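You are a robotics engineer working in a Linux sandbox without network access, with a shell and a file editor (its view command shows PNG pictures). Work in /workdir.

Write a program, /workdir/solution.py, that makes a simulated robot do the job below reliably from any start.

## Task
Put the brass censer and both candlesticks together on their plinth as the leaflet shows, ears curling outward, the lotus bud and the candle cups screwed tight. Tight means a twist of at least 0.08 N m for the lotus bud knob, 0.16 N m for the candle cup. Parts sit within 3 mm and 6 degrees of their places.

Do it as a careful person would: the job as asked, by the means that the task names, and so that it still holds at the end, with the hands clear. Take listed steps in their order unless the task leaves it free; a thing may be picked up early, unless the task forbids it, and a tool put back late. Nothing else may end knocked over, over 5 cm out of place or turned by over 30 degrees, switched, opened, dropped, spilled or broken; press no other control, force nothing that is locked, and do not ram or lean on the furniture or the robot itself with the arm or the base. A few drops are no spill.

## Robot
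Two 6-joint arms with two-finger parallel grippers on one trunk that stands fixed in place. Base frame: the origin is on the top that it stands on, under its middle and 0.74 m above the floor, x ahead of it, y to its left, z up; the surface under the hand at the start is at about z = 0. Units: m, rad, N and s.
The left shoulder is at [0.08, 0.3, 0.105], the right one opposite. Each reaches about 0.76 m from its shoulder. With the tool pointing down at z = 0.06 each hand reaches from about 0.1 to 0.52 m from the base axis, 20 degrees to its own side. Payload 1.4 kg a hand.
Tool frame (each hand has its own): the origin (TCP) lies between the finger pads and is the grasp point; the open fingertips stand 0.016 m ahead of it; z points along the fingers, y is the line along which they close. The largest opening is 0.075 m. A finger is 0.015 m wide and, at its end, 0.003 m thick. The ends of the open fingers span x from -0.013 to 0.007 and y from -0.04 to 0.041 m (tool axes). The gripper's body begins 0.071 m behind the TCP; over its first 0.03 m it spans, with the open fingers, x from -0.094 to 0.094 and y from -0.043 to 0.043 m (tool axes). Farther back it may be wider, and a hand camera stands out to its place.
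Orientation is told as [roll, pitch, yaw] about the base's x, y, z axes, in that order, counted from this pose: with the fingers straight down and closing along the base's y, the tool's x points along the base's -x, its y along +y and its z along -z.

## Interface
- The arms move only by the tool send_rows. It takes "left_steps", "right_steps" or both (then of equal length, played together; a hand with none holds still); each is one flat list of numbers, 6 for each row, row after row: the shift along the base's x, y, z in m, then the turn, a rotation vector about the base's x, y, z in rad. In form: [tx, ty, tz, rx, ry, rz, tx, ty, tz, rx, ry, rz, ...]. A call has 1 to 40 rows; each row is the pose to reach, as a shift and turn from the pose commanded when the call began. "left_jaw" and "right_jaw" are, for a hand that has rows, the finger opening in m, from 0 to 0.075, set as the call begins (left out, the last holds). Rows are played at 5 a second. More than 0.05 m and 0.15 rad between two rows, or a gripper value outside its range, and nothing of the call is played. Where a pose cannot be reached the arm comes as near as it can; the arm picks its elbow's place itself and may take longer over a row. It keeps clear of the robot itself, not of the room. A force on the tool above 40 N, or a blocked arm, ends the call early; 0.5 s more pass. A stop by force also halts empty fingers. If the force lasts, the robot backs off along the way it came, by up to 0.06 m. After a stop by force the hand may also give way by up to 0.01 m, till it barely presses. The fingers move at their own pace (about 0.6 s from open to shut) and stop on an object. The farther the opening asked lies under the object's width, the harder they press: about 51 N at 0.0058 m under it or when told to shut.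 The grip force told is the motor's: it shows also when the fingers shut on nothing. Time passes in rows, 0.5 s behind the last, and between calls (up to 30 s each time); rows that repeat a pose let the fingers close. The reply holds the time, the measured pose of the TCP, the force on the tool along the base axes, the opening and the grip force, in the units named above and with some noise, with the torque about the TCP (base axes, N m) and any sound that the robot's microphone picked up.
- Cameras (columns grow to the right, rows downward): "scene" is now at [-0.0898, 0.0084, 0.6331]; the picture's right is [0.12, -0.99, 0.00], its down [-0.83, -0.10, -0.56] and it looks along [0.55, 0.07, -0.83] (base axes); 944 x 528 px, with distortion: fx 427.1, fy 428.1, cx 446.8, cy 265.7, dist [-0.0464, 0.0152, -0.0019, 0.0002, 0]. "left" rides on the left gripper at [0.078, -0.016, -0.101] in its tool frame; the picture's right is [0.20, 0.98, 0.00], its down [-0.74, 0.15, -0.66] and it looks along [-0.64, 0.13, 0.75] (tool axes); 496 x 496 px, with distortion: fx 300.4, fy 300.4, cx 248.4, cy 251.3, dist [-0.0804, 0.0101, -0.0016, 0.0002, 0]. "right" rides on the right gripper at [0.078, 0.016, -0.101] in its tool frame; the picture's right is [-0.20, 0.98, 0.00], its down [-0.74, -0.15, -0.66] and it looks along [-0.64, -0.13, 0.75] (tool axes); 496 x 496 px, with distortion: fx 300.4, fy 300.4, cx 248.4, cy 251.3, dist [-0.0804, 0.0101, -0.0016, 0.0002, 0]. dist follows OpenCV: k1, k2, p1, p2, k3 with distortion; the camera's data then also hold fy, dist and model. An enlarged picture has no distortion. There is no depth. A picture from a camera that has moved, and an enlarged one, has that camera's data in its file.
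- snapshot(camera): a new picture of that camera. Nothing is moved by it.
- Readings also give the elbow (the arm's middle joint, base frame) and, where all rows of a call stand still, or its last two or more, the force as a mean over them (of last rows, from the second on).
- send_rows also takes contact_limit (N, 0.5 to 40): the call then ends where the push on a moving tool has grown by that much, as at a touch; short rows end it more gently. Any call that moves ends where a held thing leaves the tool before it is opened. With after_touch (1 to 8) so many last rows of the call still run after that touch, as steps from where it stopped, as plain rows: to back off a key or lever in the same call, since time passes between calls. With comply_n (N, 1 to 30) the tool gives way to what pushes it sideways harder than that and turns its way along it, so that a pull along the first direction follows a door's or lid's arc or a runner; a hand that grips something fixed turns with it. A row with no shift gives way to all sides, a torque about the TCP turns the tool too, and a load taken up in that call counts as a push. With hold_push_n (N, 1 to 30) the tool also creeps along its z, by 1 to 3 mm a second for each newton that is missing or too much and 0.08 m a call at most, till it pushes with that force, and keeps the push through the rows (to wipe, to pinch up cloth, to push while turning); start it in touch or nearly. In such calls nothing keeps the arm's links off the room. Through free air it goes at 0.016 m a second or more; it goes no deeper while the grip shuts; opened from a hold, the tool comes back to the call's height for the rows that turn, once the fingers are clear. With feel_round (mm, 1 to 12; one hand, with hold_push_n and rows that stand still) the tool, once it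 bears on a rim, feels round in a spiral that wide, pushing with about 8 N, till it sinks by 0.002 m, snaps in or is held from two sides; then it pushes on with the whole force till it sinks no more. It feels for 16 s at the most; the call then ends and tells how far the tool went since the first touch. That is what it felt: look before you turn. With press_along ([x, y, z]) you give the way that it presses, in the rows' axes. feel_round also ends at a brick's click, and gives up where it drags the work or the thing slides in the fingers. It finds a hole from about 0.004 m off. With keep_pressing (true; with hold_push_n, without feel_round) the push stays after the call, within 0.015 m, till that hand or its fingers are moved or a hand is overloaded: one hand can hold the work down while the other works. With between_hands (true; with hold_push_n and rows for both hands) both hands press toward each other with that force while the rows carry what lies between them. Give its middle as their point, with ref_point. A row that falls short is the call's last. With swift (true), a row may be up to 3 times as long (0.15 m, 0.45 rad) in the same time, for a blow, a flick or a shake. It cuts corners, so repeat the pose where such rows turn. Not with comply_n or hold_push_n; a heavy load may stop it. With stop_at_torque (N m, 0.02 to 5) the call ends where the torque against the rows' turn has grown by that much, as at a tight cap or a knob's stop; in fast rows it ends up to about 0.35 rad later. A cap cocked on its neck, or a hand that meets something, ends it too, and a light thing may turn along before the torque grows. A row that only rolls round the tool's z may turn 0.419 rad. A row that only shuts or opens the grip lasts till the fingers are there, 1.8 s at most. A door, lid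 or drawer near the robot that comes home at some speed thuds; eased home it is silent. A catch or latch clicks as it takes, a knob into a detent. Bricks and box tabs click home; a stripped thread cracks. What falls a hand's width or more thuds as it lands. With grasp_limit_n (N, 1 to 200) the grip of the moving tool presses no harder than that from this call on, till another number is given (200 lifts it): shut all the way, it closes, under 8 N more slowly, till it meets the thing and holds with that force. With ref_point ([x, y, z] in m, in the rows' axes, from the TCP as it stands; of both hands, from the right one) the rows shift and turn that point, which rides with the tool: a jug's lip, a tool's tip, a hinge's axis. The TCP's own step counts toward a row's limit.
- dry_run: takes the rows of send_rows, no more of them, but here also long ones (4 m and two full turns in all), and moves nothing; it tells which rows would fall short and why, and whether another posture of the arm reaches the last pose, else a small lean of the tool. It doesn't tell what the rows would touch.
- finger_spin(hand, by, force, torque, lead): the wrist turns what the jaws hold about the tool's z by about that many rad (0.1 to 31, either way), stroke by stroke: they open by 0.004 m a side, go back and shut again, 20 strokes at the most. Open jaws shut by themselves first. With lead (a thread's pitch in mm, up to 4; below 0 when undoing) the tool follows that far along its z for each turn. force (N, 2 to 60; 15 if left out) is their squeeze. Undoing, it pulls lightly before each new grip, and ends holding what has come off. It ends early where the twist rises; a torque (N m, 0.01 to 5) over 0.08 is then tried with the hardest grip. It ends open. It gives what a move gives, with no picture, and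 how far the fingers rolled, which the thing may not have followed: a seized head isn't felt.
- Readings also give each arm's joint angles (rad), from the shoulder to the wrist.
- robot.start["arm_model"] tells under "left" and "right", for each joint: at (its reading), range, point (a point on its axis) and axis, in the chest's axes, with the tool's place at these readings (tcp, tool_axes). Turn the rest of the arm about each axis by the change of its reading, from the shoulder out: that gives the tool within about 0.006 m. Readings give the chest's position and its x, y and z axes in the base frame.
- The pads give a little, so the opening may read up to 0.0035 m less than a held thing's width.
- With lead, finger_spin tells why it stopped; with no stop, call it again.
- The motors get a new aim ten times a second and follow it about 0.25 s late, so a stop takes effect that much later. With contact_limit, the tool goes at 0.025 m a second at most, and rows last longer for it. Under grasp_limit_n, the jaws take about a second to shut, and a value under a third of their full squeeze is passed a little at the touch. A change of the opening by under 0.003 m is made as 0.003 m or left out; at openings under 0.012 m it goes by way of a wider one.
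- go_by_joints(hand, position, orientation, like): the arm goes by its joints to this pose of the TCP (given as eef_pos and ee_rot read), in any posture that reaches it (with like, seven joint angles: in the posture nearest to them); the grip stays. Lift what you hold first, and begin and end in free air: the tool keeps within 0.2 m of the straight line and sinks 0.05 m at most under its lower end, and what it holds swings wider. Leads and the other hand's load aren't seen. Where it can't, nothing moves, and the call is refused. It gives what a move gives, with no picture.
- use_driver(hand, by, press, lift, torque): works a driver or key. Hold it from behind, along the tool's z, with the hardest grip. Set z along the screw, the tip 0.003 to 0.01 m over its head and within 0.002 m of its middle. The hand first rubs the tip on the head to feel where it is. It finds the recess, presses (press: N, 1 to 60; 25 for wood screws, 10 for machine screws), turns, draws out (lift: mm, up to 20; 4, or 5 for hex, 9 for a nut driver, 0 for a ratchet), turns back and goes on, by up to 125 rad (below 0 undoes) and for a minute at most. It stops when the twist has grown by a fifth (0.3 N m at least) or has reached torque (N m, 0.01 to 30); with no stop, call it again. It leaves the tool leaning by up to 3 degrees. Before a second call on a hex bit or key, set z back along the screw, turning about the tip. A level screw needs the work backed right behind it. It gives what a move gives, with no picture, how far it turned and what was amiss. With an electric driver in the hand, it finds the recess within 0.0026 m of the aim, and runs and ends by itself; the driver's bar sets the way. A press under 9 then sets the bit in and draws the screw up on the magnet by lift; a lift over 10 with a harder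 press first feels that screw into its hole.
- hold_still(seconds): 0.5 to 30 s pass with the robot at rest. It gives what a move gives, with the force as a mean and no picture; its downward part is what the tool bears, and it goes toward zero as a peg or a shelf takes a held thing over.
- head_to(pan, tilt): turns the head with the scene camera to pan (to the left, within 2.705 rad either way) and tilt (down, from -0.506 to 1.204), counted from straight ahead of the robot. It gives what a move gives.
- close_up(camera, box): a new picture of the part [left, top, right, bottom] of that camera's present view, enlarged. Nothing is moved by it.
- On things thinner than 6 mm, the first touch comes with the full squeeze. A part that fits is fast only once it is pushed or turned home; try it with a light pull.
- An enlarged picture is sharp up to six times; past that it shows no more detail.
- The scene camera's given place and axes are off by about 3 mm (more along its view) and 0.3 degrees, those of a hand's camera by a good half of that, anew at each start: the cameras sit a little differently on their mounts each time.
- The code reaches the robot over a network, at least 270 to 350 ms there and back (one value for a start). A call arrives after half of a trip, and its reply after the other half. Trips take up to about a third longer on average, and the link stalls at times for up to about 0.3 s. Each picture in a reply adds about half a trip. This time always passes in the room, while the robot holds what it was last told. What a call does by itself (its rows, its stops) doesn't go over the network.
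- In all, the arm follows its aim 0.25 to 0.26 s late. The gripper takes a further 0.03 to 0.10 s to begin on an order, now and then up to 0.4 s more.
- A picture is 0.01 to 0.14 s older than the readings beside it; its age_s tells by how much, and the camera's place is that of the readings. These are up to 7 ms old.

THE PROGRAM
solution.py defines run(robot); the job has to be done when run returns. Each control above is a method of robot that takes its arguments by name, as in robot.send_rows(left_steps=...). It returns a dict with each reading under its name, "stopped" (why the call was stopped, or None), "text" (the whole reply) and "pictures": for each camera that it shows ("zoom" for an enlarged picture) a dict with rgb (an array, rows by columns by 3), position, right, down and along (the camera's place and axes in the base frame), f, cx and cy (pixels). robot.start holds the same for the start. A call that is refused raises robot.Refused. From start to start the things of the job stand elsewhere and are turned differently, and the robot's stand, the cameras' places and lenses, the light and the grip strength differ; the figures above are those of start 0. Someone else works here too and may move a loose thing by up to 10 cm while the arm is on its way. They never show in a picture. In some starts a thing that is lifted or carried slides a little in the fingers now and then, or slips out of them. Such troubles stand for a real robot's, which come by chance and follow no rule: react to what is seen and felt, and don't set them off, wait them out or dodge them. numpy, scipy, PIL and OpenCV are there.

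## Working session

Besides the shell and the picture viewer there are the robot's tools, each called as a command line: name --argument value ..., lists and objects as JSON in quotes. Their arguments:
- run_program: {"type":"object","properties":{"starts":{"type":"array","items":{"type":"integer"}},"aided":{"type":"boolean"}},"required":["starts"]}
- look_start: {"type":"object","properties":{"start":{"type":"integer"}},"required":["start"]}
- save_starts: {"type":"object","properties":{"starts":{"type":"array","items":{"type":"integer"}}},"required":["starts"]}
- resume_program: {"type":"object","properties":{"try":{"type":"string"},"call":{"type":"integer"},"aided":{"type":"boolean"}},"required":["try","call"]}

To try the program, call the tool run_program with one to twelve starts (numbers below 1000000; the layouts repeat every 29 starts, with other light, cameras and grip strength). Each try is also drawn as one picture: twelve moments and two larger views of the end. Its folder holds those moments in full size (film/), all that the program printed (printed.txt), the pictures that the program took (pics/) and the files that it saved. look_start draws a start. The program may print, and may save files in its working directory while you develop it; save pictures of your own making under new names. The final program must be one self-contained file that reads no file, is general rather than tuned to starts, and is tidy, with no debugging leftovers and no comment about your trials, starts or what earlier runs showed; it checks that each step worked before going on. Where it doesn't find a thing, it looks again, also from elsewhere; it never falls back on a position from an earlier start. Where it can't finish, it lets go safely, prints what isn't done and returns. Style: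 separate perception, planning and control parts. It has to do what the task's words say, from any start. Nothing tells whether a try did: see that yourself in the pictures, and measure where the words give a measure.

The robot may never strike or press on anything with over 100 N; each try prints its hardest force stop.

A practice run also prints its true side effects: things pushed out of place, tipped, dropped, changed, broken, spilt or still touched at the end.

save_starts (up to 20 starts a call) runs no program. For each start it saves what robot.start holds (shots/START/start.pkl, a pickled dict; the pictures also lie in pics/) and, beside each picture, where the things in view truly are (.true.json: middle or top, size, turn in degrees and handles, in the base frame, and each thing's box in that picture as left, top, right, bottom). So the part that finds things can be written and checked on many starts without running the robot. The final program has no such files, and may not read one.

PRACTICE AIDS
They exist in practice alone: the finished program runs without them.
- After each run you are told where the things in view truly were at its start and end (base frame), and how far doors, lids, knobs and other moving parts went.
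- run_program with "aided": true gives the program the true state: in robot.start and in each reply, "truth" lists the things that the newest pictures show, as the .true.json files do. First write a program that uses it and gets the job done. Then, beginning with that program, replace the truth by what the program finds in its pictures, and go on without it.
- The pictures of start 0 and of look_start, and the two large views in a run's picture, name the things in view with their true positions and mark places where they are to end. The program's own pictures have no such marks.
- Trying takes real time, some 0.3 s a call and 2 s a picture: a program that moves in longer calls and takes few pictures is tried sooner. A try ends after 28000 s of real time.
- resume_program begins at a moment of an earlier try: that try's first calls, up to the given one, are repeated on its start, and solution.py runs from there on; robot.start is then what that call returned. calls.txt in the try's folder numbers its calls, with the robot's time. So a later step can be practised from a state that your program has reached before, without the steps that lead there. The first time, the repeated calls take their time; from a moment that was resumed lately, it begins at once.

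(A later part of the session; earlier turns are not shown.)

run_program --starts '[43,44,16,17,18,20,22,24,25,28]' --aided true

```text
start 43: the program ran to its end; ended at 2251 s after 1222 calls; force stops 0; side effects: none; picture: runs/027_start43/film.png
truly, at the start (base frame, m): altar plinth middle [0.148, 0.143, 0.013], turned 7.0 degrees; censer stand middle [0.322, -0.013, 0.028], turned -5.0 degrees; censer bowl middle [0.177, 0.429, 0.038], turned -132.0 degrees; censer ear middle [0.13, -0.183, 0.048], turned -70.0 degrees; censer ear middle [0.172, -0.168, 0.048], turned -70.0 degrees; censer lid middle [0.051, -0.157, 0.022], turned -175.0 degrees; candlestick foot middle [0.507, 0.389, 0.074], turned 43.0 degrees; fluted stem middle [0.484, 0.513, 0.025], turned 100.0 degrees; drip pan middle [0.353, 0.396, 0.008], turned 85.0 degrees; plain neck middle [0.399, 0.482, 0.019], turned 76.0 degrees; candlestick foot middle [0.173, -0.045, 0.074], turned 54.0 degrees; fluted stem middle [0.244, -0.268, 0.025], turned -1.0 degrees; drip pan middle [0.337, -0.137, 0.008], turned -116.0 degrees; plain neck middle [0.357, -0.361, 0.019], turned 164.0 degrees; lotus bud knob middle [0.388, -0.237, 0.013], turned 55.0 degrees; candle cup middle [0.41, -0.006, 0.017], turned -126.0 degrees
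truly, at the end (base frame, m): altar plinth middle [0.148, 0.144, 0.013], turned 7.0 degrees; censer stand middle [0.148, 0.143, 0.048], turned 6.0 degrees; censer bowl middle [0.149, 0.143, 0.103], turned -176.0 degrees; censer ear middle [0.082, 0.14, 0.139], turned -176.0 degrees; censer ear middle [0.215, 0.149, 0.139], turned 4.0 degrees; censer lid middle [0.149, 0.144, 0.155], turned -132.0 degrees; candlestick foot middle [0.278, 0.16, 0.094], turned -161.0 degrees; fluted stem middle [0.017, 0.128, 0.081], turned -84.0 degrees; drip pan middle [0.278, 0.16, 0.114], turned -120.0 degrees; plain neck middle [0.017, 0.129, 0.141], turned -138.0 degrees; candlestick foot middle [0.016, 0.129, 0.094], turned 81.0 degrees; fluted stem middle [0.278, 0.16, 0.081], turned -159.0 degrees; drip pan middle [0.017, 0.129, 0.114], turned 136.0 degrees; plain neck middle [0.278, 0.16, 0.141], turned 64.0 degrees; lotus bud knob middle [0.149, 0.144, 0.188], turned -168.0 degrees; candle cup middle [0.016, 0.129, 0.177], turned 5.0 degrees
The censer and both candlesticks are assembled on the plinth.

start 44: the program ran to its end; ended at 2288 s after 1185 calls; force stops 0; side effects: none; picture: runs/027_start44/film.png
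truly, at the start (base frame, m): altar plinth middle [0.267, 0.161, 0.013], turned -88.0 degrees; censer stand middle [0.421, 0.165, 0.028], turned 149.0 degrees; censer bowl middle [0.193, 0.446, 0.038], turned 81.0 degrees; censer ear middle [0.261, -0.103, 0.048], turned -116.0 degrees; censer ear middle [0.302, -0.122, 0.048], turned -116.0 degrees; censer lid middle [0.097, -0.097, 0.022], turned 175.0 degrees; candlestick foot middle [0.429, 0.275, 0.074], turned 4.0 degrees; fluted stem middle [0.112, 0.591, 0.025], turned -42.0 degrees; drip pan middle [0.384, 0.414, 0.008], turned 90.0 degrees; plain neck middle [0.214, 0.575, 0.019], turned 143.0 degrees; candlestick foot middle [0.436, 0.036, 0.074], turned 96.0 degrees; fluted stem middle [0.139, 0.037, 0.025], turned 95.0 degrees; drip pan middle [0.45, -0.077, 0.008], turned -36.0 degrees; plain neck middle [0.253, -0.329, 0.019], turned -178.0 degrees; lotus bud knob middle [0.438, -0.193, 0.013], turned -60.0 degrees; candle cup middle [0.428, 0.52, 0.017], turned -110.0 degrees
truly, at the end (base frame, m): altar plinth middle [0.267, 0.161, 0.013], turned -88.0 degrees; censer stand middle [0.267, 0.161, 0.048], turned 91.0 degrees; censer bowl middle [0.267, 0.162, 0.103], turned -91.0 degrees; censer ear middle [0.268, 0.228, 0.139], turned 89.0 degrees; censer ear middle [0.265, 0.095, 0.139], turned -91.0 degrees; censer lid middle [0.266, 0.161, 0.155], turned -45.0 degrees; candlestick foot middle [0.262, 0.293, 0.094], turned -115.0 degrees; fluted stem middle [0.262, 0.293, 0.081], turned 95.0 degrees; drip pan middle [0.262, 0.293, 0.114], turned -71.0 degrees; plain neck middle [0.262, 0.293, 0.141], turned -18.0 degrees; candlestick foot middle [0.27, 0.03, 0.094], turned -128.0 degrees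; fluted stem middle [0.271, 0.03, 0.081], turned 20.0 degrees; drip pan middle [0.27, 0.03, 0.114], turned -96.0 degrees; plain neck middle [0.27, 0.03, 0.141], turned -149.0 degrees; lotus bud knob middle [0.266, 0.161, 0.188], turned -23.0 degrees; candle cup middle [0.262, 0.293, 0.177], turned 137.0 degrees
The censer and both candlesticks are assembled on the plinth.

start 16: the program ran to its end; ended at 2424 s after 1350 calls; force stops 0; side effects: none; picture: runs/027_start16/film.png
truly, at the start (base frame, m): altar plinth middle [0.288, 0.046, 0.013], turned 79.0 degrees; censer stand middle [0.181, 0.323, 0.028], turned 130.0 degrees; censer bowl middle [0.152, 0.536, 0.038], turned 163.0 degrees; censer ear middle [0.106, -0.058, 0.048], turned -90.0 degrees; censer ear middle [0.151, -0.058, 0.048], turned -90.0 degrees; censer lid middle [0.281, -0.443, 0.022], turned 41.0 degrees; candlestick foot middle [0.434, 0.239, 0.074], turned -76.0 degrees; fluted stem middle [0.242, 0.408, 0.025], turned -4.0 degrees; drip pan middle [0.346, 0.372, 0.008], turned 142.0 degrees; plain neck middle [0.161, 0.43, 0.019], turned 69.0 degrees; candlestick foot middle [0.462, 0.009, 0.074], turned -82.0 degrees; fluted stem middle [0.094, -0.152, 0.025], turned -152.0 degrees; drip pan middle [0.456, -0.211, 0.008], turned 54.0 degrees; plain neck middle [0.498, -0.411, 0.019], turned -4.0 degrees; lotus bud knob middle [0.242, -0.198, 0.013], turned -141.0 degrees; candle cup middle [0.456, 0.355, 0.017], turned -121.0 degrees
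truly, at the end (base frame, m): altar plinth middle [0.288, 0.046, 0.013], turned 79.0 degrees; censer stand middle [0.289, 0.046, 0.048], turned 78.0 degrees; censer bowl middle [0.289, 0.046, 0.103], turned 75.0 degrees; censer ear middle [0.272, -0.018, 0.139], turned -105.0 degrees; censer ear middle [0.306, 0.11, 0.139], turned 75.0 degrees; censer lid middle [0.289, 0.045, 0.155], turned 51.0 degrees; candlestick foot middle [0.314, 0.174, 0.094], turned 116.0 degrees; fluted stem middle [0.314, 0.175, 0.081], turned 86.0 degrees; drip pan middle [0.314, 0.175, 0.114], turned -84.0 degrees; plain neck middle [0.264, -0.083, 0.141], turned 131.0 degrees; candlestick foot middle [0.264, -0.084, 0.094], turned -49.0 degrees; fluted stem middle [0.264, -0.083, 0.081], turned 180.0 degrees; drip pan middle [0.264, -0.083, 0.114], turned -49.0 degrees; plain neck middle [0.314, 0.175, 0.141], turned 36.0 degrees; lotus bud knob middle [0.289, 0.045, 0.188], turned 158.0 degrees; candle cup middle [0.314, 0.174, 0.177], turned 59.0 degrees
The censer and both candlesticks are assembled on the plinth.

start 17: the program ran to its end; ended at 2227 s after 1235 calls; force stops 0; side effects: none; picture: runs/027_start17/film.png
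truly, at the start (base frame, m): altar plinth middle [0.322, -0.057, 0.013], turned -82.0 degrees; censer stand middle [0.399, -0.319, 0.028], turned -126.0 degrees; censer bowl middle [0.189, 0.235, 0.038], turned -69.0 degrees; censer ear middle [0.267, -0.302, 0.048], turned -94.0 degrees; censer ear middle [0.312, -0.305, 0.048], turned -94.0 degrees; censer lid middle [0.166, -0.428, 0.022], turned -40.0 degrees; candlestick foot middle [0.187, -0.058, 0.074], turned -162.0 degrees; fluted stem middle [0.435, 0.326, 0.025], turned -74.0 degrees; drip pan middle [0.377, 0.201, 0.008], turned 78.0 degrees; plain neck middle [0.461, 0.193, 0.019], turned -119.0 degrees; candlestick foot middle [0.089, -0.125, 0.074], turned -11.0 degrees; fluted stem middle [0.378, -0.444, 0.025], turned 2.0 degrees; drip pan middle [0.488, -0.456, 0.008], turned -166.0 degrees; plain neck middle [0.133, -0.504, 0.019], turned 96.0 degrees; lotus bud knob middle [0.445, -0.107, 0.013], turned -96.0 degrees; candle cup middle [0.153, 0.449, 0.017], turned 116.0 degrees
truly, at the end (base frame, m): altar plinth middle [0.322, -0.057, 0.013], turned -82.0 degrees; censer stand middle [0.322, -0.057, 0.048], turned -83.0 degrees; censer bowl middle [0.322, -0.057, 0.103], turned -85.0 degrees; censer ear middle [0.317, 0.009, 0.139], turned 95.0 degrees; censer ear middle [0.327, -0.124, 0.139], turned -85.0 degrees; censer lid middle [0.322, -0.058, 0.155], turned 46.0 degrees; candlestick foot middle [0.304, 0.075, 0.094], turned 139.0 degrees; fluted stem middle [0.304, 0.075, 0.081], turned 138.0 degrees; drip pan middle [0.341, -0.188, 0.114], turned 29.0 degrees; plain neck middle [0.304, 0.075, 0.141], turned 122.0 degrees; candlestick foot middle [0.341, -0.188, 0.094], turned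 60.0 degrees; fluted stem middle [0.341, -0.188, 0.081], turned 13.0 degrees; drip pan middle [0.304, 0.075, 0.114], turned -164.0 degrees; plain neck middle [0.341, -0.188, 0.141], turned 151.0 degrees; lotus bud knob middle [0.322, -0.058, 0.188], turned -36.0 degrees; candle cup middle [0.304, 0.075, 0.177], turned 112.0 degrees
The censer and both candlesticks are assembled on the plinth.

start 18: the program ran to its end; ended at 2108 s after 1160 calls; force stops 0; side effects: none; picture: runs/027_start18/film.png
truly, at the start (base frame, m): altar plinth middle [0.297, 0.165, 0.013], turned -91.0 degrees; censer stand middle [0.405, 0.145, 0.028], turned -97.0 degrees; censer bowl middle [0.285, 0.512, 0.038], turned -70.0 degrees; censer ear middle [0.246, -0.133, 0.048], turned -90.0 degrees; censer ear middle [0.291, -0.132, 0.048], turned -90.0 degrees; censer lid middle [0.569, -0.183, 0.022], turned -95.0 degrees; candlestick foot middle [0.433, 0.279, 0.074], turned 29.0 degrees; fluted stem middle [0.125, 0.495, 0.025], turned 109.0 degrees; drip pan middle [0.456, 0.399, 0.008], turned 151.0 degrees; plain neck middle [0.5, 0.595, 0.019], turned 119.0 degrees; candlestick foot middle [0.091, 0.076, 0.074], turned 115.0 degrees; fluted stem middle [0.444, -0.079, 0.025], turned 47.0 degrees; drip pan middle [0.371, -0.169, 0.008], turned -106.0 degrees; plain neck middle [0.529, -0.087, 0.019], turned 139.0 degrees; lotus bud knob middle [0.401, 0.04, 0.013], turned 87.0 degrees; candle cup middle [0.534, 0.531, 0.017], turned 112.0 degrees
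truly, at the end (base frame, m): altar plinth middle [0.297, 0.165, 0.013], turned -91.0 degrees; censer stand middle [0.296, 0.166, 0.048], turned -92.0 degrees; censer bowl middle [0.296, 0.166, 0.103], turned -95.0 degrees; censer ear middle [0.291, 0.1, 0.139], turned -95.0 degrees; censer ear middle [0.302, 0.232, 0.139], turned 85.0 degrees; censer lid middle [0.297, 0.166, 0.155], turned 87.0 degrees; candlestick foot middle [0.298, 0.298, 0.094], turned -80.0 degrees; fluted stem middle [0.295, 0.034, 0.081], turned -162.0 degrees; drip pan middle [0.295, 0.034, 0.114], turned -30.0 degrees; plain neck middle [0.298, 0.298, 0.141], turned -3.0 degrees; candlestick foot middle [0.295, 0.034, 0.094], turned -154.0 degrees; fluted stem middle [0.298, 0.298, 0.081], turned 0.0 degrees; drip pan middle [0.298, 0.298, 0.114], turned -169.0 degrees; plain neck middle [0.295, 0.034, 0.141], turned 48.0 degrees; lotus bud knob middle [0.297, 0.166, 0.188], turned -60.0 degrees; candle cup middle [0.298, 0.298, 0.177], turned 20.0 degrees
The censer and both candlesticks are assembled on the plinth.

start 20: the program ran to its end; ended at 2300 s after 1289 calls; force stops 0; side effects: none; picture: runs/027_start20/film.png
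truly, at the start (base frame, m): altar plinth middle [0.288, 0.262, 0.013], turned -92.0 degrees; censer stand middle [0.463, 0.332, 0.028], turned -77.0 degrees; censer bowl middle [0.313, 0.539, 0.038], turned 107.0 degrees; censer ear middle [0.264, -0.007, 0.048], turned -74.0 degrees; censer ear middle [0.307, 0.005, 0.048], turned -74.0 degrees; censer lid middle [0.103, -0.079, 0.022], turned 145.0 degrees; candlestick foot middle [0.503, 0.568, 0.074], turned 34.0 degrees; fluted stem middle [0.107, 0.563, 0.025], turned -121.0 degrees; drip pan middle [0.35, 0.743, 0.008], turned -33.0 degrees; plain neck middle [0.038, 0.544, 0.019], turned -34.0 degrees; candlestick foot middle [0.127, 0.115, 0.074], turned -18.0 degrees; fluted stem middle [0.276, -0.269, 0.025], turned -63.0 degrees; drip pan middle [0.501, -0.055, 0.008], turned 180.0 degrees; plain neck middle [0.429, 0.199, 0.019], turned 13.0 degrees; lotus bud knob middle [0.174, 0.046, 0.013], turned -7.0 degrees; candle cup middle [0.099, 0.471, 0.017], turned 94.0 degrees
truly, at the end (base frame, m): altar plinth middle [0.287, 0.262, 0.013], turned -92.0 degrees; censer stand middle [0.287, 0.262, 0.048], turned -92.0 degrees; censer bowl middle [0.287, 0.262, 0.103], turned 85.0 degrees; censer ear middle [0.292, 0.328, 0.139], turned 85.0 degrees; censer ear middle [0.28, 0.196, 0.139], turned -95.0 degrees; censer lid middle [0.287, 0.261, 0.155], turned 179.0 degrees; candlestick foot middle [0.293, 0.393, 0.094], turned -48.0 degrees; fluted stem middle [0.284, 0.129, 0.081], turned -16.0 degrees; drip pan middle [0.292, 0.393, 0.114], turned -177.0 degrees; plain neck middle [0.293, 0.393, 0.141], turned -148.0 degrees; candlestick foot middle [0.284, 0.129, 0.094], turned 88.0 degrees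; fluted stem middle [0.293, 0.393, 0.081], turned -71.0 degrees; drip pan middle [0.284, 0.129, 0.114], turned 150.0 degrees; plain neck middle [0.284, 0.129, 0.141], turned -62.0 degrees; lotus bud knob middle [0.287, 0.261, 0.188], turned -180.0 degrees; candle cup middle [0.293, 0.393, 0.177], turned -73.0 degrees
  r = _umath_linalg.det(a, signature=signature)
The censer and both candlesticks are assembled on the plinth.

start 22: the program ran to its end; ended at 2210 s after 1197 calls; force stops 0; side effects: none; picture: runs/027_start22/film.png
truly, at the start (base frame, m): altar plinth middle [0.291, 0.071, 0.013], turned -88.0 degrees; censer stand middle [0.461, 0.12, 0.028], turned 125.0 degrees; censer bowl middle [0.334, 0.348, 0.038], turned -90.0 degrees; censer ear middle [0.145, -0.193, 0.048], turned -97.0 degrees; censer ear middle [0.189, -0.198, 0.048], turned -97.0 degrees; censer lid middle [0.385, -0.375, 0.022], turned 60.0 degrees; candlestick foot middle [0.131, 0.015, 0.074], turned -81.0 degrees; drip pan middle [0.181, 0.489, 0.008], turned -5.0 degrees; plain neck middle [0.466, 0.46, 0.019], turned 18.0 degrees; candlestick foot middle [0.441, -0.078, 0.074], turned -139.0 degrees; fluted stem middle [0.191, -0.261, 0.025], turned -55.0 degrees; drip pan middle [0.379, -0.19, 0.008], turned -102.0 degrees; plain neck middle [0.293, -0.261, 0.019], turned 82.0 degrees; lotus bud knob middle [0.209, -0.337, 0.013], turned 26.0 degrees; candle cup middle [0.565, 0.38, 0.017], turned -83.0 degrees; ear block middle [0.168, -0.185, 0.013], turned -97.0 degrees
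truly, at the end (base frame, m): altar plinth middle [0.291, 0.071, 0.013], turned -88.0 degrees; censer stand middle [0.292, 0.072, 0.048], turned 92.0 degrees; censer bowl middle [0.291, 0.073, 0.103], turned -90.0 degrees; censer ear middle [0.291, 0.139, 0.139], turned 90.0 degrees; censer ear middle [0.291, 0.006, 0.139], turned -90.0 degrees; censer lid middle [0.292, 0.073, 0.155], turned -71.0 degrees; candlestick foot middle [0.285, 0.204, 0.094], turned 49.0 degrees; fluted stem middle [0.285, 0.205, 0.081], turned 65.0 degrees; drip pan middle [0.296, -0.06, 0.114], turned 132.0 degrees; plain neck middle [0.296, -0.06, 0.141], turned -145.0 degrees; candlestick foot middle [0.295, -0.061, 0.094], turned -65.0 degrees; fluted stem middle [0.296, -0.06, 0.081], turned -54.0 degrees; drip pan middle [0.285, 0.205, 0.114], turned 173.0 degrees; plain neck middle [0.285, 0.205, 0.141], turned 30.0 degrees; lotus bud knob middle [0.292, 0.073, 0.188], turned 130.0 degrees; candle cup middle [0.285, 0.204, 0.177], turned -167.0 degrees
The censer and both candlesticks are assembled on the plinth.

start 24: the program ran to its end; ended at 1217 s after 720 calls; force stops 0; side effects: none; picture: runs/027_start24/film.png
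truly, at the start (base frame, m): altar plinth middle [0.305, 0.283, 0.013], turned -86.0 degrees; censer stand middle [0.427, 0.194, 0.028], turned -95.0 degrees; censer bowl middle [0.305, 0.568, 0.038], turned -79.0 degrees; censer ear middle [0.289, 0.036, 0.048], turned -99.0 degrees; censer ear middle [0.334, 0.029, 0.048], turned -99.0 degrees; censer lid middle [0.298, -0.047, 0.022], turned 34.0 degrees; candlestick foot middle [0.561, 0.513, 0.074], turned -179.0 degrees; fluted stem middle [0.17, 0.55, 0.025], turned -97.0 degrees; drip pan middle [0.439, 0.492, 0.008], turned -1.0 degrees; plain neck middle [0.033, 0.562, 0.019], turned 153.0 degrees; candlestick foot middle [0.184, 0.326, 0.074], turned -15.0 degrees; fluted stem middle [0.394, -0.139, 0.025], turned -178.0 degrees; drip pan middle [0.187, -0.184, 0.008], turned 173.0 degrees; plain neck middle [0.474, -0.098, 0.019], turned -59.0 degrees; lotus bud knob middle [0.447, -0.037, 0.012], turned -19.0 degrees; candle cup middle [0.189, 0.776, 0.017], turned -114.0 degrees
truly, at the end (base frame, m): altar plinth middle [0.305, 0.283, 0.013], turned -86.0 degrees; censer stand middle [0.304, 0.283, 0.048], turned -86.0 degrees; censer bowl middle [0.304, 0.283, 0.103], turned -89.0 degrees; censer ear middle [0.305, 0.216, 0.139], turned -89.0 degrees; censer ear middle [0.173, 0.004, 0.005], turned 123.0 degrees; censer lid middle [0.305, 0.282, 0.155], turned 22.0 degrees; candlestick foot middle [0.295, 0.414, 0.094], turned -175.0 degrees; drip pan middle [0.439, 0.492, 0.008], turned -1.0 degrees; plain neck middle [0.033, 0.562, 0.019], turned 153.0 degrees; candlestick foot middle [0.314, 0.151, 0.094], turned 122.0 degrees; fluted stem middle [0.394, -0.139, 0.025], turned -178.0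 degrees; drip pan middle [0.187, -0.184, 0.008], turned 173.0 degrees; plain neck middle [0.474, -0.098, 0.019], turned -59.0 degrees; lotus bud knob middle [0.305, 0.282, 0.188], turned -147.0 degrees; candle cup middle [0.189, 0.776, 0.017], turned -114.0 degrees; candle cup middle [0.447, 0.089, 0.017], turned 67.0 degrees
  r = _umath_linalg.det(a, signature=signature)
Stopped: the fingers have not shut on the censer ear. Not done: censer ear not in place, fluted stem not in place, fluted stem not in place, drip pan not in place, drip pan not in place, plain neck not in place, plain neck not in place, candle cup not in place, candle cup not in place.

start 25: the program ran to its end; ended at 1695 s after 967 calls; force stops 0; side effects: none; picture: runs/027_start25/film.png
truly, at the start (base frame, m): altar plinth middle [0.251, -0.209, 0.013], turned -93.0 degrees; censer stand middle [0.4, -0.167, 0.028], turned -46.0 degrees; censer bowl middle [0.348, 0.059, 0.038], turned -87.0 degrees; censer ear middle [0.201, -0.476, 0.048], turned -58.0 degrees; censer ear middle [0.239, -0.452, 0.048], turned -58.0 degrees; censer lid middle [0.21, -0.712, 0.022], turned -88.0 degrees; candlestick foot middle [0.348, 0.201, 0.074], turned -100.0 degrees; fluted stem middle [0.125, 0.049, 0.025], turned 161.0 degrees; drip pan middle [0.472, 0.079, 0.008], turned 171.0 degrees; plain neck middle [0.352, 0.313, 0.019], turned 129.0 degrees; candlestick foot middle [0.444, -0.34, 0.074], turned -93.0 degrees; fluted stem middle [0.431, -0.514, 0.025], turned -71.0 degrees; drip pan middle [0.478, -0.637, 0.008], turned -43.0 degrees; plain neck middle [0.55, -0.488, 0.019], turned 69.0 degrees; lotus bud knob middle [0.058, -0.466, 0.013], turned -141.0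 degrees; candle cup middle [0.441, -0.071, 0.017], turned -80.0 degrees
truly, at the end (base frame, m): altar plinth middle [0.251, -0.209, 0.013], turned -93.0 degrees; censer stand middle [0.251, -0.21, 0.048], turned -93.0 degrees; censer bowl middle [0.251, -0.21, 0.103], turned -95.0 degrees; censer ear middle [0.249, 0.094, 0.005], turned 123.0 degrees; censer ear middle [0.257, -0.144, 0.139], turned 85.0 degrees; censer lid middle [0.252, -0.21, 0.155], turned 102.0 degrees; candlestick foot middle [0.257, -0.077, 0.094], turned 3.0 degrees; fluted stem middle [0.125, 0.049, 0.025], turned 161.0 degrees; drip pan middle [0.472, 0.079, 0.008], turned 171.0 degrees; plain neck middle [0.352, 0.313, 0.019], turned 129.0 degrees; candlestick foot middle [0.245, -0.34, 0.094], turned -83.0 degrees; fluted stem middle [0.431, -0.514, 0.025], turned -71.0 degrees; drip pan middle [0.478, -0.637, 0.008], turned -43.0 degrees; plain neck middle [0.55, -0.488, 0.019], turned 69.0 degrees; lotus bud knob middle [0.252, -0.21, 0.188], turned -48.0 degrees; candle cup middle [0.441, -0.071, 0.017], turned -80.0 degrees
Stopped: the right hand does not see the censer ear. Not done: censer ear not in place, fluted stem not in place, fluted stem not in place, drip pan not in place, drip pan not in place, plain neck not in place, plain neck not in place, candle cup not in place, candle cup not in place.

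start 28: the program ran to its end; ended at 2208 s after 1175 calls; force stops 0; side effects: none; picture: runs/027_start28/film.png
truly, at the start (base frame, m): altar plinth middle [0.29, 0.07, 0.013], turned -90.0 degrees; censer stand middle [0.448, 0.151, 0.028], turned 128.0 degrees; censer bowl middle [0.228, 0.397, 0.038], turned -76.0 degrees; censer ear middle [0.114, -0.166, 0.048], turned -75.0 degrees; censer ear middle [0.157, -0.155, 0.048], turned -75.0 degrees; censer lid middle [0.255, -0.415, 0.022], turned 8.0 degrees; candlestick foot middle [0.156, 0.136, 0.074], turned 125.0 degrees; fluted stem middle [0.235, 0.581, 0.025], turned 170.0 degrees; drip pan middle [0.42, 0.284, 0.008], turned 79.0 degrees; plain neck middle [0.169, 0.243, 0.019], turned -6.0 degrees; candlestick foot middle [0.537, -0.319, 0.074], turned -2.0 degrees; fluted stem middle [0.394, -0.307, 0.025], turned -119.0 degrees; drip pan middle [0.38, -0.199, 0.008], turned -131.0 degrees; plain neck middle [0.558, -0.141, 0.019], turned 90.0 degrees; lotus bud knob middle [0.324, -0.306, 0.013], turned -104.0 degrees; candle cup middle [0.4, 0.518, 0.017], turned 156.0 degrees
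truly, at the end (base frame, m): altar plinth middle [0.29, 0.07, 0.013], turned -90.0 degrees; censer stand middle [0.289, 0.07, 0.048], turned 90.0 degrees; censer bowl middle [0.289, 0.07, 0.103], turned -91.0 degrees; censer ear middle [0.29, 0.136, 0.139], turned 89.0 degrees; censer ear middle [0.287, 0.003, 0.139], turned -91.0 degrees; censer lid middle [0.289, 0.069, 0.155], turned 118.0 degrees; candlestick foot middle [0.291, 0.202, 0.094], turned -128.0 degrees; fluted stem middle [0.291, 0.203, 0.081], turned 23.0 degrees; drip pan middle [0.29, -0.063, 0.114], turned -116.0 degrees; plain neck middle [0.29, -0.063, 0.141], turned -169.0 degrees; candlestick foot middle [0.289, -0.063, 0.094], turned -106.0 degrees; fluted stem middle [0.289, -0.062, 0.081], turned 135.0 degrees; drip pan middle [0.291, 0.203, 0.114], turned 174.0 degrees; plain neck middle [0.291, 0.203, 0.141], turned 48.0 degrees; lotus bud knob middle [0.289, 0.069, 0.188], turned -130.0 degrees; candle cup middle [0.291, 0.202, 0.177], turned 43.0 degrees
The censer and both candlesticks are assembled on the plinth.
```

```bash
cd /workdir && for s in 43 44 16 17 18 20 22 24 25 28; do echo "== $s"; grep -E "TROUBLE|SET DOWN|HANDOVER|SLID|END|left the tool" runs/027_start$s/log.txt | cut -c1-150; done
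```

```text
== 43
[233 381s] TROUBLE the censer bowl is not where it was
[294 466s] TROUBLE the left hand does not get at the censer lid this way
[588 1044s] HANDOVER 6.7 6 [0.315 0.073 0.255]
[603 1073s] HANDOVER 4.1 4 [ 0.3   -0.006  0.277]
[1222 2251s] END [] cpu 132.975213739
== 44
[222 385s] TROUBLE things have been moved
[602 1131s] HANDOVER 5.5 6 [ 0.273 -0.028  0.281]
[617 1162s] HANDOVER 2.9 0 [0.225 0.    0.313]
[1185 2287s] END [] cpu 146.072892373
== 16
[597 1060s] HANDOVER 4.0 6 [0.373 0.049 0.223]
[612 1089s] HANDOVER 2.0 1 [0.345 0.009 0.28 ]
[877 1495s] send_rows STOPPED stopped in row 7 (right hand): the held thing left the tool; the commanded pose is now the measured one ['stopped in row
[878 1496s] TROUBLE the plain neck slipped out of the fingers
[934 1588s] send_rows STOPPED stopped in row 18 (right hand): the held thing left the tool; the commanded pose is now the measured one ['heard: thud',
[935 1590s] TROUBLE the plain neck slipped out of the fingers
[1010 1694s] TROUBLE the plain neck is not seen in its seat
[1350 2423s] END [] cpu 159.271935652
== 17
[141 246s] TROUBLE the censer stand is not where it was
[1048 1835s] send_rows STOPPED stopped in row 6 (left hand): the held thing left the tool; the commanded pose is now the measured one ['stopped in row
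[1049 1836s] TROUBLE the candle cup slipped out of the fingers
[1235 2227s] END [] cpu 142.213100501
== 18
[557 969s] HANDOVER 5.3 6 [0.367 0.019 0.247]
[574 1000s] HANDOVER 2.9 0 [ 0.408 -0.05   0.255]
[1160 2108s] END [] cpu 131.390685237
== 20
[192 305s] TROUBLE things have been moved
[563 988s] TROUBLE SVD did not converge
[563 988s] TROUBLE SVD did not converge
[573 998s] HANDOVER 8.4 6 [ 0.266 -0.068  0.272]
[589 1029s] HANDOVER 2.9 0 [0.373 0.024 0.265]
[675 1174s] TROUBLE things have been moved
[880 1494s] TROUBLE things have been moved
[884 1498s] TROUBLE things have been moved
[902 1521s] TROUBLE things have been moved
[920 1544s] TROUBLE things have been moved
[938 1567s] TROUBLE things have been moved
[1289 2300s] END [] cpu 143.859442758
== 22
[121 199s] TROUBLE the censer stand is not where it was
[299 472s] send_rows STOPPED stopped in row 6 (right hand): the held thing left the tool; the commanded pose is now the measured one ['stopped in row 
[300 473s] TROUBLE the censer lid slipped out of the fingers
[605 1069s] HANDOVER 4.9 2 [ 0.42  -0.008  0.333]
[1197 2209s] END [] cpu 150.548636886
== 24
[352 539s] TROUBLE the right arm was stopped: out of reach
[354 542s] TROUBLE the right arm was stopped: out of reach
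[531 937s] TROUBLE SVD did not converge
[534 943s] TROUBLE SVD did not converge
[547 956s] TROUBLE SVD did not converge
[560 970s] TROUBLE SVD did not converge
[573 983s] TROUBLE SVD did not converge
[586 997s] TROUBLE SVD did not converge
[599 1011s] TROUBLE SVD did not converge
[609 1021s] SET DOWN [0.17 0.   0.  ]
[621 1040s] TROUBLE the censer ear is not where it was
[692 1155s] HANDOVER 5.9 5 [ 0.372 -0.008  0.233]
[702 1176s] TROUBLE the fingers have not shut on the censer ear
[705 1181s] SET DOWN [0.221 0.01  0.01 ]
[720 1217s] END ['censer ear not in place', 'fluted stem not in place', 'fluted stem not in place', 'drip pan not in place', 'drip pan not in place', 
== 25
[107 164s] TROUBLE things have been moved
[113 180s] TROUBLE things have been moved
[142 222s] TROUBLE things have been moved
[185 289s] TROUBLE things have been moved
[277 441s] TROUBLE things have been moved
[282 453s] TROUBLE things have been moved
[627 1103s] SLID [-0.0132  0.014 ] 0.0198 0.0022
[630 1110s] HANDOVER 7.3 6 [0.23  0.059 0.278]
[647 1141s] HANDOVER 4.9 5 [ 0.399 -0.011  0.249]
[661 1171s] TROUBLE the fingers have not shut on the censer ear
[664 1176s] HANDOVER 5.0 5 [ 0.374 -0.065  0.251]
[674 1193s] TROUBLE the right hand does not see the censer ear
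[684 1203s] HANDOVER 4.9 5 [ 0.396 -0.002  0.257]
[696 1224s] TROUBLE the right hand does not see the censer ear
[707 1236s] HANDOVER 4.9 5 [ 0.356 -0.054  0.241]
[717 1254s] TROUBLE the right hand does not see the censer ear
[728 1264s] HANDOVER 4.9 5 [0.245 0.019 0.227]
[738 1283s] TROUBLE the right hand does not see the censer ear
[748 1294s] HANDOVER 4.7 5 [ 0.385 -0.067  0.232]
[770 1324s] SET DOWN [0.209 0.112 0.004]
[788 1362s] TROUBLE the censer ear is not where it was
[859 1508s] HANDOVER 2.3 1 [0.238 0.032 0.238]
[920 1597s] HANDOVER 6.9 6 [0.404 0.004 0.26 ]
[937 1633s] HANDOVER 4.7 5 [ 0.274 -0.053  0.237]
[947 1656s] TROUBLE the right hand does not see the censer ear
[947 1656s] SET DOWN [0.225 0.059 0.034]
[967 1695s] END ['censer ear not in place', 'fluted stem not in place', 'fluted stem not in place', 'drip pan not in place', 'drip pan not in place', 
== 28
[112 193s] TROUBLE the censer stand is not where it was
[548 1003s] HANDOVER 5.0 6 [0.298 0.01  0.339]
[563 1035s] HANDOVER 2.1 1 [0.299 0.029 0.347]
[1175 2207s] END [] cpu 136.513684712
```

```bash
cd /workdir && cat src/80_job.py src/75_hands.py
```

```text
# =============================================================================
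# The job
# =============================================================================

class Job:
    """Works through the leaflet's steps, always from what the scene is seen to be."""

    TRIES_FOR_A_STEP = 24
    TRIES_WITH_A_GRIP = 7

    def __init__(self, robot):
        rng = np.random.default_rng(0)
        self.driver, self.scene = Driver(robot), Scene()
        self.mover = Mover(self.driver, self.scene, rng)
        self.lookout = Lookout(self.driver, self.scene, self.mover, rng)
        self.planner = Planner(self.driver.arms, self.scene, rng)
        self.hands = Hands(self.driver, self.scene, self.mover, self.lookout, self.planner)
        self.move, self.sought = None, []

    def assemble(self):
        tries, troubles = collections.Counter(), 0
        while seats := self.scene.pending() or self.final_check():
            tries[seats[0].shape] += 1
            try:
                if troubles:
                    self.recover(troubles)
                self.advance(seats)
                troubles = 0
            except (Trouble, np.linalg.LinAlgError) as trouble:
                log("TROUBLE", trouble)  #D
                troubles += 1
                if tries[seats[0].shape] > self.TRIES_FOR_A_STEP:
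                    raise Trouble(str(trouble)) from trouble
            if tries[seats[0].shape] > 2 * self.TRIES_FOR_A_STEP:
                raise Trouble(f"the {seats[0].shape.name} cannot be brought to its seat")
            checkpoint(self)  #D

    def advance(self, seats):
        """Does the next piece of work toward finishing the seats of one step."""
        if self.scene.grip:
            return self.deliver(self.scene.grip, self.move)
        missing = self.scene.missing()
        if missing and (missing != self.sought or seats[0].shape in missing):
            self.lookout.search()
            self.sought = self.scene.missing()
            if self.scene.pending() != seats:
                return None
        for seat in seats:
            if seat.part:
                return self.hands.tighten(seat)
        self.move = self.planner.next_move(seats)
        log("MOVE", self.move.part.shape.name, self.move.part.pose[:3, 3].round(3), self.move.grasp.side, self.move.part.shape.holds.index(self.move.grasp.hold), round(np.arccos(-self.move.grasp.pose[2, 2]) / DEG), round(self.move.grasp.cost, 1), self.move.seat and (bool(self.move.seat.base), self.move.seat.pose[:3, 3].round(3)))  #D
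        return self.hands.take(self.move)

    def deliver(self, grip, move):
        """Brings the gripped part to its seat, by way of the other hand if need be; else sets it down."""
        move.tries += 1
        arm, seat = self.driver.arms[grip.side], move.seat
        if seat and (seat.base is None or seat.base.part) and move.tries <= self.TRIES_WITH_A_GRIP:
            if spin := self.planner.target(seat).spin_for(arm, grip):
                return self.hands.put(seat, *spin)
            if handover := self.planner.handover(grip, seat):
                log("HANDOVER", round(handover.cost, 1), grip.part.shape.holds.index(handover.taking.hold), handover.tool[:3, 3].round(3))  #D
                return self.hands.hand_over(handover)
        return self.set_down(grip)

    def set_down(self, grip):
        seat = self.planner.place_to_rest(grip)
        log("SET DOWN", seat.pose[:3, 3].round(3))  #D
        self.hands.put(seat, *self.planner.target(seat).spin_for(self.driver.arms[grip.side], grip))

    def recover(self, troubles):
        """Gets the hands clear after trouble; if it lasts, looks at everything anew."""
        self.hands.get_clear()
        if troubles > 1:
            if not self.scene.grip:
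                for side in SIDES:
                    self.mover.rise(side)
                    self.mover.park(side)
            self.lookout.check_plinth()
            for direction in self.lookout.HEAD_SEARCH:
                self.lookout.scan(self.driver.turn_head(*direction))

    def final_check(self):
        """Parks the arms and looks the set over. Returns the seats that need more work."""
        with contextlib.suppress(Trouble):
            self.hands.get_clear()
            for side in SIDES:
                self.mover.park(side)
            self.lookout.scan(self.lookout.face(self.scene.plinth.part.middle, 150) or self.driver.snapshot("scene"))
        return self.scene.pending()

    def let_go(self):
        """Leaves whatever is held on the table, and parks the arms."""
        with contextlib.suppress(Trouble):
            self.hands.get_clear()
        for _ in range(3):
            with contextlib.suppress(Trouble):
                if self.scene.grip:
                    self.set_down(self.scene.grip)
        for side in SIDES:
            with contextlib.suppress(Trouble):
                self.hands.get_clear()
                self.mover.park(side)

    def undone(self):
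        return [f"{seat.shape.name} not {'tight' if seat.part else 'in place'}" for seat in self.scene.seats if not seat.done]


def run(robot):
    robot = Recorder(robot)  #D
    job = Job(robot)
    try:
        job.lookout.survey()
        after_survey(job)  #D
        job.assemble()
        print("The censer and both candlesticks are assembled on the plinth.")
    except Trouble as trouble:
        job.let_go()
        print(f"Stopped: {trouble}. Not done: {', '.join(job.undone())}.")
    log("END", job.undone(), "cpu", time.process_time())  #D


# =============================================================================
# Control: taking, seating and screwing
# =============================================================================

class Hands:
    """The work at the parts. engaged tells which hands are at one, with the hold that each uses."""

    STAND_OFF = 0.12
    LIGHT_PRESS, FIRM_PRESS = 3.0, 16.0
    TAPS = np.array([(0, 0), (0, 0), (1.4, 0), (-1.4, 0), (0, 1.4), (0, -1.4)])

    def __init__(self, driver, scene, mover, lookout, planner):
        self.driver, self.scene, self.mover, self.lookout, self.planner = driver, scene, mover, lookout, planner
        self.engaged, self.free_height = {}, None

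    def glide(self, side, pose, *arguments, **options):
        self.mover.check(side, self.driver.glide(side, pose, *arguments, **options))

    def approach(self, side, tool, jaw=None):
        """Takes a hand to a pose, and looks from a way off whether things still stand as known."""
        arm = self.driver.arms[side]
        route = self.mover.route(side, arm.solve(tool, 0.0, self.driver.payload[side]), jaw or 0.0)
        far = np.flatnonzero(norm(arm.forward(route)[:, :3, 3] - tool[:3, 3]) > self.STAND_OFF)
        pause = min(far[-1] + 1, len(route) - 1) if len(far) else 0
        if pause:
            self.mover.follow(side, route[:pause], jaw and min(jaw, self.driver.width(side)))
        if self.lookout.review(side, tool[:3, 3]):
            raise Trouble("things have been moved")
        self.mover.follow(side, route[pause:], jaw)

    def enter(self, grasp, tool):
        """Brings the open fingers around a part from in front of it."""
        side = grasp.side
        if norm(apply(inverse(tool), self.driver.pose(side)[:3, 3])[:2]) > 5 * MM:
            self.glide(side, self.mover.backed_off(side, tool))
        self.engaged[side] = grasp.hold
        self.glide(side, tool @ shift(z=-12 * MM))
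        for _ in range(3):
            self.glide(side, tool, 0.006)
            if norm(difference(self.driver.pose(side), tool)[:3]) < 1.8 * MM:
                break

    def check_width(self, side, hold, name):
        log("  shut", self.driver.width(side), self.driver.readings[side + "_gripper_force"])  #D
        if abs(self.driver.width(side) + MM - hold.width) > 4.5 * MM:
            raise Trouble(f"the fingers have not shut on the {name}")

    def shut_on(self, part, grasp):
        """Grips a measured part; returns the grip."""
        side, tool = grasp.side, part.pose @ grasp.pose
        self.enter(grasp, tool)
        log("  at grasp", mm(difference(self.driver.pose(side), tool)))  #D
        pose = inverse(self.driver.pose(side)) @ part.pose
        self.mover.check(side, self.driver.set_jaw(side, 0.0))
        self.check_width(side, grasp.hold, part.shape.name)
        pose[1, 3] -= apply(pose, grasp.hold.point)[1]
        self.driver.load_point[side] = apply(pose, part.shape.centre)
        return Grip(side, part, grasp.hold, pose)

    def open_and_leave(self, side):
        """Takes all force off a part, opens the fingers, and backs off along them."""
        here, hold = self.driver.pose(side), self.engaged.pop(side)
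        self.driver.trim[side] = np.zeros(6)
        self.driver.glide(side, here, learn=False, payload=0.0)
        self.driver.set_jaw(side, hold.opening)
        self.glide(side, self.mover.backed_off(side, here), learn=False)

    def get_clear(self):
        """Takes the hands away from the parts that they are at; a gripped part is lifted free."""
        for side in list(self.engaged):
            if self.mover.grip(side):
                here = self.driver.pose(side)
                del self.engaged[side]
                self.glide(side, shift(z=max(self.free_height - here[2, 3], 0)) @ here, 0.006,
                           payload=self.scene.grip.part.shape.mass)
            else:
                self.open_and_leave(side)

    def take(self, move):
        """Picks a loose part up."""
        part, grasp, side = move.part, move.grasp, move.grasp.side
        self.mover.park(OTHER[side])
        with self.planner.trying(side, part.pose @ grasp.pose):
            self.approach(side, self.mover.backed_off(side, part.pose @ grasp.pose), grasp.hold.opening)
            self.lookout.locate(part)
            spot, tool = self.planner.source(part), part.pose @ grasp.pose
            if not np.isfinite(spot.costs(self.driver.arms[side], grasp.hold, tool[None], strict=0.2)[0]):
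                raise Trouble(f"the {part.shape.name} needs another grasp")
            if not self.driver.can_reach(side, [tool, shift(z=spot.rise) @ tool]):
                raise Trouble(f"the {side} hand does not get at the {part.shape.name} this way")
            grip = self.shut_on(part, grasp)
            self.scene.forget(part)
            part.times_taken += 1
            self.scene.grip, self.free_height = grip, tool[2, 3] + spot.rise
            self.glide(side, shift(z=spot.rise) @ tool, 0.008, payload=part.shape.mass)
            log("  lifted", mm(difference(self.driver.pose(side), shift(z=spot.rise) @ tool)), self.driver.width(side))  #D
            self.lookout.measure_grip()
            self.mend_slide(grip, spot)
            if spot.snug:
                self.shed_block(grip, spot, tool)
            del self.engaged[side]

    def mend_slide(self, grip, spot):
        """If a part slid in the fingers as it was lifted: lifts it higher, or sets it back if it is barely held."""
        side, here = grip.side, self.driver.pose(grip.side)
        *aside, lift = (grip.part.pose - spot.pose)[:3, 3]
        if lift > spot.rise - 7 * MM:
            return
        log("SLID", np.round(aside, 4), round(lift, 4), round(grip.bite, 4))  #D
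        in_line = norm(np.array(aside)) < 3 * MM or lift < 0.018 or not spot.snug
        if in_line and (grip.bite < 5 * MM or (spot.snug and lift < 0.018)):
            self.glide(side, shift(z=-max(lift, 0)) @ here, 0.004, learn=False)
            grip.part.pose = spot.pose
            self.scene.fill(Seat(spot.shape), grip.part)
            raise Trouble(f"the {spot.shape.name} slid in the fingers")
        self.free_height = here[2, 3] + spot.rise - lift
        self.glide(side, shift(z=spot.rise - lift) @ here, 0.006)

    def shed_block(self, grip, spot, tool):
        """If the light block has come up with an ear, sets it down again and rocks the ear out of it."""
        side, mouth = grip.side, standing(*spot.pose[:2, 3], EAR_POST.high[2] / 2, yaw_of(spot.pose))
        for rocking in 3 * DEG, 6 * DEG, None:
            if not self.lookout.block_hangs(grip):
                return
            self.glide(side, tool, 0.006, learn=False)
            if rocking:
                heights = np.arange(0, 0.024, 0.0008)
                angles = rocking * np.sin(heights / 0.0008 * np.pi / 3)
                lifts = np.array([shift(z=height) for height in heights])
                poses = lifts @ mouth @ turn(0, angles) @ turn(1, angles / 2) @ inverse(mouth) @ tool
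                arm = self.driver.arms[side]
                self.mover.check(side, self.driver.trace(side, poses[arm.margin(arm.solve(poses)) > 0]))
                self.glide(side, shift(z=spot.rise) @ tool, 0.008)
        grip.part.pose = spot.pose
        self.scene.fill(Seat(EAR), grip.part)
        raise Trouble("the ear sticks in its block")

    def hand_over(self, handover):
        """Passes the gripped part to the other hand."""
        giver, taking, part = self.scene.grip.side, handover.taking, self.scene.grip.part
        self.mover.park(taking.side)
        self.mover.travel(giver, self.driver.arms[giver].solve(handover.tool))
        self.lookout.measure_grip()
        before = self.driver.arms[taking.side].solve(part.pose @ taking.pose @ shift(z=-BACK_OFF))
        self.mover.travel(taking.side, before, taking.hold.opening)
        probe = self.lookout.sight_offered(taking.side)
        grip = self.shut_on(probe, taking)
        self.engaged[giver], grip.part = self.scene.grip.hold, part
        self.scene.grip = grip
        del self.engaged[taking.side]
        self.glide(taking.side, self.driver.pose(taking.side), learn=False, payload=part.shape.mass)
        self.open_and_leave(giver)
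        self.lookout.measure_grip()

    def put(self, seat, spin, sweep):
        """Brings the gripped part to a seat, lowers it home, and lets it go."""
        grip, side = self.scene.grip, self.scene.grip.side
        arm = self.driver.arms[side]

        def tool(height, aside=(0, 0)):
            return seat.raised(height) @ shift(*aside) @ turn(2, spin) @ inverse(grip.pose)

        arrivals = np.array([tool(seat.entry + height) for height in (26 * MM, 20 * MM, 14 * MM, HOVER)])
        self.mover.park(OTHER[side])
        q = arm.solve(arrivals)
        roomy = (arm.margin(q) > JOINT_MARGIN) & (self.mover.gaps(side, np.nan_to_num(q)) > LEAST_GAP)
        with self.planner.trying(side, tool(0)):
            self.approach(side, arrivals[np.argmax(roomy) if roomy.any() else -1])
        if seat.base:
            ways = [tool(seat.entry + 3 * MM), tool(0), tool(0) @ shift(z=-BACK_OFF)]
            ways += [seat.pose @ turn(2, spin - share * sweep) @ inverse(grip.pose) for share in (0.5, 1) if seat.twist]
            self.lookout.watch(seat, Body(seat.shape, ways[0] @ grip.pose), side, ways)
        self.lookout.measure_grip(seat if seat.base else None)
        if not np.isfinite(self.planner.target(seat).costs(arm, grip.hold, tool(0)[None], strict=0.2)[0]):
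            raise Trouble(f"the {seat.shape.name} has shifted in the fingers")
        self.engaged[side], self.free_height = grip.hold, tool(seat.entry + HOVER)[2, 3]
        for aside in self.TAPS * seat.play:
            if seat.base:
                self.line_up(seat, functools.partial(tool, aside=aside))
            if self.lower(seat, functools.partial(tool, aside=aside)):
                break
            self.glide(side, tool(seat.entry + 5 * MM), 0.006, learn=False, payload=seat.shape.mass)
        else:
            raise Trouble(f"the {seat.shape.name} does not go into its seat")
        grip.part.pose = self.driver.pose(side) @ grip.pose
        self.scene.fill(seat, grip.part)
        seat.tight = False
        if seat.twist:
            self.turn(seat, Grasp(side, grip.hold, inverse(grip.pose)), spin, spin - sweep, self.LIGHT_PRESS)
        self.open_and_leave(side)
        if seat.base:
            self.lookout.inspect(seat)
        else:
            self.lookout.locate(grip.part)

    def line_up(self, seat, tool):
        """Holds the gripped part just over its seat, until the pictures show it in line."""
        grip, side = self.scene.grip, self.scene.grip.side

        def miss():
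            return difference(self.driver.pose(side) @ grip.pose, tool(seat.entry) @ grip.pose)

        self.glide(side, tool(seat.entry + 6 * MM), 0.004)
        for _ in range(4):
            for height in (4 * MM, 2.5 * MM, 2.5 * MM, 2.5 * MM, 2.5 * MM):
                if miss()[2] < 4.5 * MM and norm(miss()[:2]) < 0.75 * seat.play:
                    break
                self.glide(side, tool(seat.entry + height), 0.004)
                log("   settle", mm(miss()))  #D
            self.lookout.measure_grip(seat)
            log("  miss", mm(miss()), self.driver.width(side))  #D
            if norm(miss()[:2]) < seat.play and norm(miss()[3:]) < 1.5 * DEG:
                return

    def lower(self, seat, tool):
        """Lowers the gripped part. Returns whether it went home, or onto its thread."""
        grip, side = self.scene.grip, self.scene.grip.side

        def height():
            return (self.driver.pose(side) @ grip.pose)[2, 3] - seat.pose[2, 3]

        for stage in np.arange(seat.entry - 7 * MM, 5 * MM, -30 * MM):
            self.glide(side, tool(stage), 0.003 if stage > seat.entry - 0.01 else 0.006, learn=False)
            log("  down", round(stage / MM), mm(difference(self.driver.pose(side), tool(stage))))  #D
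            if height() > stage + 4.5 * MM:
                return False
        self.glide(side, tool(seat.thread - 2 * MM), 0.004, learn=False, payload=-0.1, late=True)
        log("  home", mm(difference(self.driver.pose(side), tool(seat.thread))), self.driver.readings[side + "_wrist_force"])  #D
        if not seat.base or seat.entry > 20 * MM:
            return not seat.base or -5 * MM < height() < 5.5 * MM
        self.lookout.measure_grip(seat)
        log("  depth", (np.array(seat.error(grip.part)) / [MM, MM, DEG]).round(1), round(lean_of(grip.part.pose) / DEG, 1))  #D
        corners = apply(inverse(seat.pose) @ grip.part.pose, seat.shape.corners[seat.shape.corners[:, 2] == 0])
        return height() < seat.thread + 1.1 * MM if seat.thread else corners[:, 2].max() < seat.entry - 2 * MM

    def stroke_poses(self, seat, grasp, azimuths):
        return seat.raised(seat.error(seat.part)[1]) @ turn(2, azimuths) @ grasp.pose

    def turn(self, seat, grasp, begin, end, press, limit=None):
        """Shuts on a screwed part and turns it clockwise, pressing down.

        With a limit (N m) the turn ends where the twist reaches it. Returns whether it did.
        """
        side, load = grasp.side, -press / GRAVITY
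        self.driver.load_point[side] = apply(inverse(grasp.pose), grasp.hold.point)
        start = self.stroke_poses(seat, grasp, np.full(6, begin))
        loads = np.interp(range(6), (2, 5), (self.driver.payload[side], load))
        self.mover.check(side, self.driver.trace(side, start, loads, jaw=0.0))
        self.check_width(side, grasp.hold, seat.shape.name)
        azimuths = np.linspace(begin, end, int((begin - end) / (0.05 if limit else 0.125)) + 2)[1:]
        stopped = self.driver.trace(side, self.stroke_poses(seat, grasp, azimuths), stop_at_torque=limit or 0.7)
        local = inverse(seat.pose) @ self.driver.pose(side) @ inverse(grasp.pose)
        log("  turn", press, limit, round(begin / DEG), round(end / DEG), round(wrap(yaw_of(local) - end) / DEG), (local[:3, 3] / MM).round(1), round(lean_of(local) / DEG, 1), stopped, self.driver.readings[side + "_wrist_force"], self.driver.readings[side + "_moment"], self.driver.width(side))  #D
        turned = wrap(begin - yaw_of(local))
        sunk = min(max(turned, 0) / (2 * np.pi) * PITCH, max(seat.error(seat.part)[1], 0))
        seat.part.pose = seat.part.pose @ shift(z=-sunk)
        if stopped and not (limit and "torque" in stopped):
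            self.mover.check(side, stopped)
        return bool(stopped) and turned < 25 * DEG

    def come_round(self, seat, stroke, azimuth):
        """Lets a screwed part go, and takes the open hand around it to an azimuth."""
        grasp, side = stroke.grasp, stroke.grasp.side
        middle = (stroke.begin + stroke.end) / 2
        now = middle + wrap(yaw_of(inverse(seat.pose) @ self.driver.pose(side) @ inverse(grasp.pose)) - middle)
        if self.driver.payload[side]:
            loads = np.linspace(self.driver.payload[side], 0, 3)[1:]
            self.mover.check(side, self.driver.trace(side, self.stroke_poses(seat, grasp, np.full(2, now)), loads))
        azimuths = np.r_[[now] * 3, np.linspace(now, azimuth, int(abs(azimuth - now) / 0.13) + 2)[1:], azimuth]
        self.mover.check(side, self.driver.trace(side, self.stroke_poses(seat, grasp, azimuths), jaw=grasp.hold.opening))

    @contextlib.contextmanager
    def around(self, seat, press, longest):
        """Keeps open fingers around a screwed part for a while; gives the stroke that they are to make."""
        stroke = self.planner.stroke(seat, press, longest)
        if stroke is None:
            raise Trouble(f"no hand can turn the {seat.shape.name}")
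        grasp, side = stroke.grasp, stroke.grasp.side
        log("STROKE", side, press, round(np.arccos(-grasp.pose[2, 2]) / DEG), (np.array([stroke.entry, stroke.begin, stroke.end]) / DEG).round(), round(stroke.cost, 1))  #D
        self.mover.park(OTHER[side])
        tools = self.stroke_poses(seat, grasp, np.r_[stroke.entry, np.linspace(stroke.begin, stroke.end, 4)])
        with self.planner.trying(side, tools[0]):
            self.approach(side, self.mover.backed_off(side, tools[0]), grasp.hold.opening)
            self.lookout.watch(seat, seat.part, side, tools)
            self.lookout.inspect(seat)
            self.enter(grasp, self.stroke_poses(seat, grasp, stroke.entry))
            yield stroke
            self.come_round(seat, stroke, stroke.entry)
            self.open_and_leave(side)

    def run_down(self, seat):
        """Screws a part down lightly, until it is seen to sit on its base."""
        with self.around(seat, self.LIGHT_PRESS, 10) as stroke:
            each, idle = (stroke.begin - stroke.end) / (2 * np.pi) * PITCH, 0
            while (height := seat.error(seat.part)[1]) > 0.5 * MM and idle < 2:
                count = int(min(6, np.ceil(height / each)))
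                for _ in range(count):
                    self.come_round(seat, stroke, stroke.begin)
                    self.turn(seat, stroke.grasp, stroke.begin, stroke.end, self.LIGHT_PRESS * (1 + idle))
                self.come_round(seat, stroke, stroke.entry)
                self.lookout.inspect(seat)
                idle += height - seat.error(seat.part)[1] < 0.3 * count * each
        if height > seat.thread - MM:
            self.scene.fill(Seat(seat.shape), seat.part)
        if height > 1.5 * MM:
            raise Trouble(f"the {seat.shape.name} does not screw down")

    def tighten(self, seat):
        """Screws a part home, pressing so that what it sits on bears the twist, until that is felt twice."""
        if seat.error(seat.part)[1] > 0.8 * MM:
            self.run_down(seat)
        felt = 0
        with self.around(seat, self.FIRM_PRESS, 5) as stroke:
            for _ in range(12):
                self.come_round(seat, stroke, stroke.begin)
                held = self.turn(seat, stroke.grasp, stroke.begin, stroke.end, self.FIRM_PRESS, 1.3 * seat.twist)
                felt = felt + 1 if held else max(felt - 0.5, 0)
                if felt >= 2:
                    self.come_round(seat, stroke, stroke.begin)
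                    self.turn(seat, stroke.grasp, stroke.begin, stroke.end, self.FIRM_PRESS, 2.2 * seat.twist)
                    break
        self.lookout.inspect(seat)
        seat.tight = felt >= 2 and seat.error(seat.part)[1] < 1.2 * MM
        if not seat.tight:
            raise Trouble(f"the {seat.shape.name} is not felt to be tight")
```

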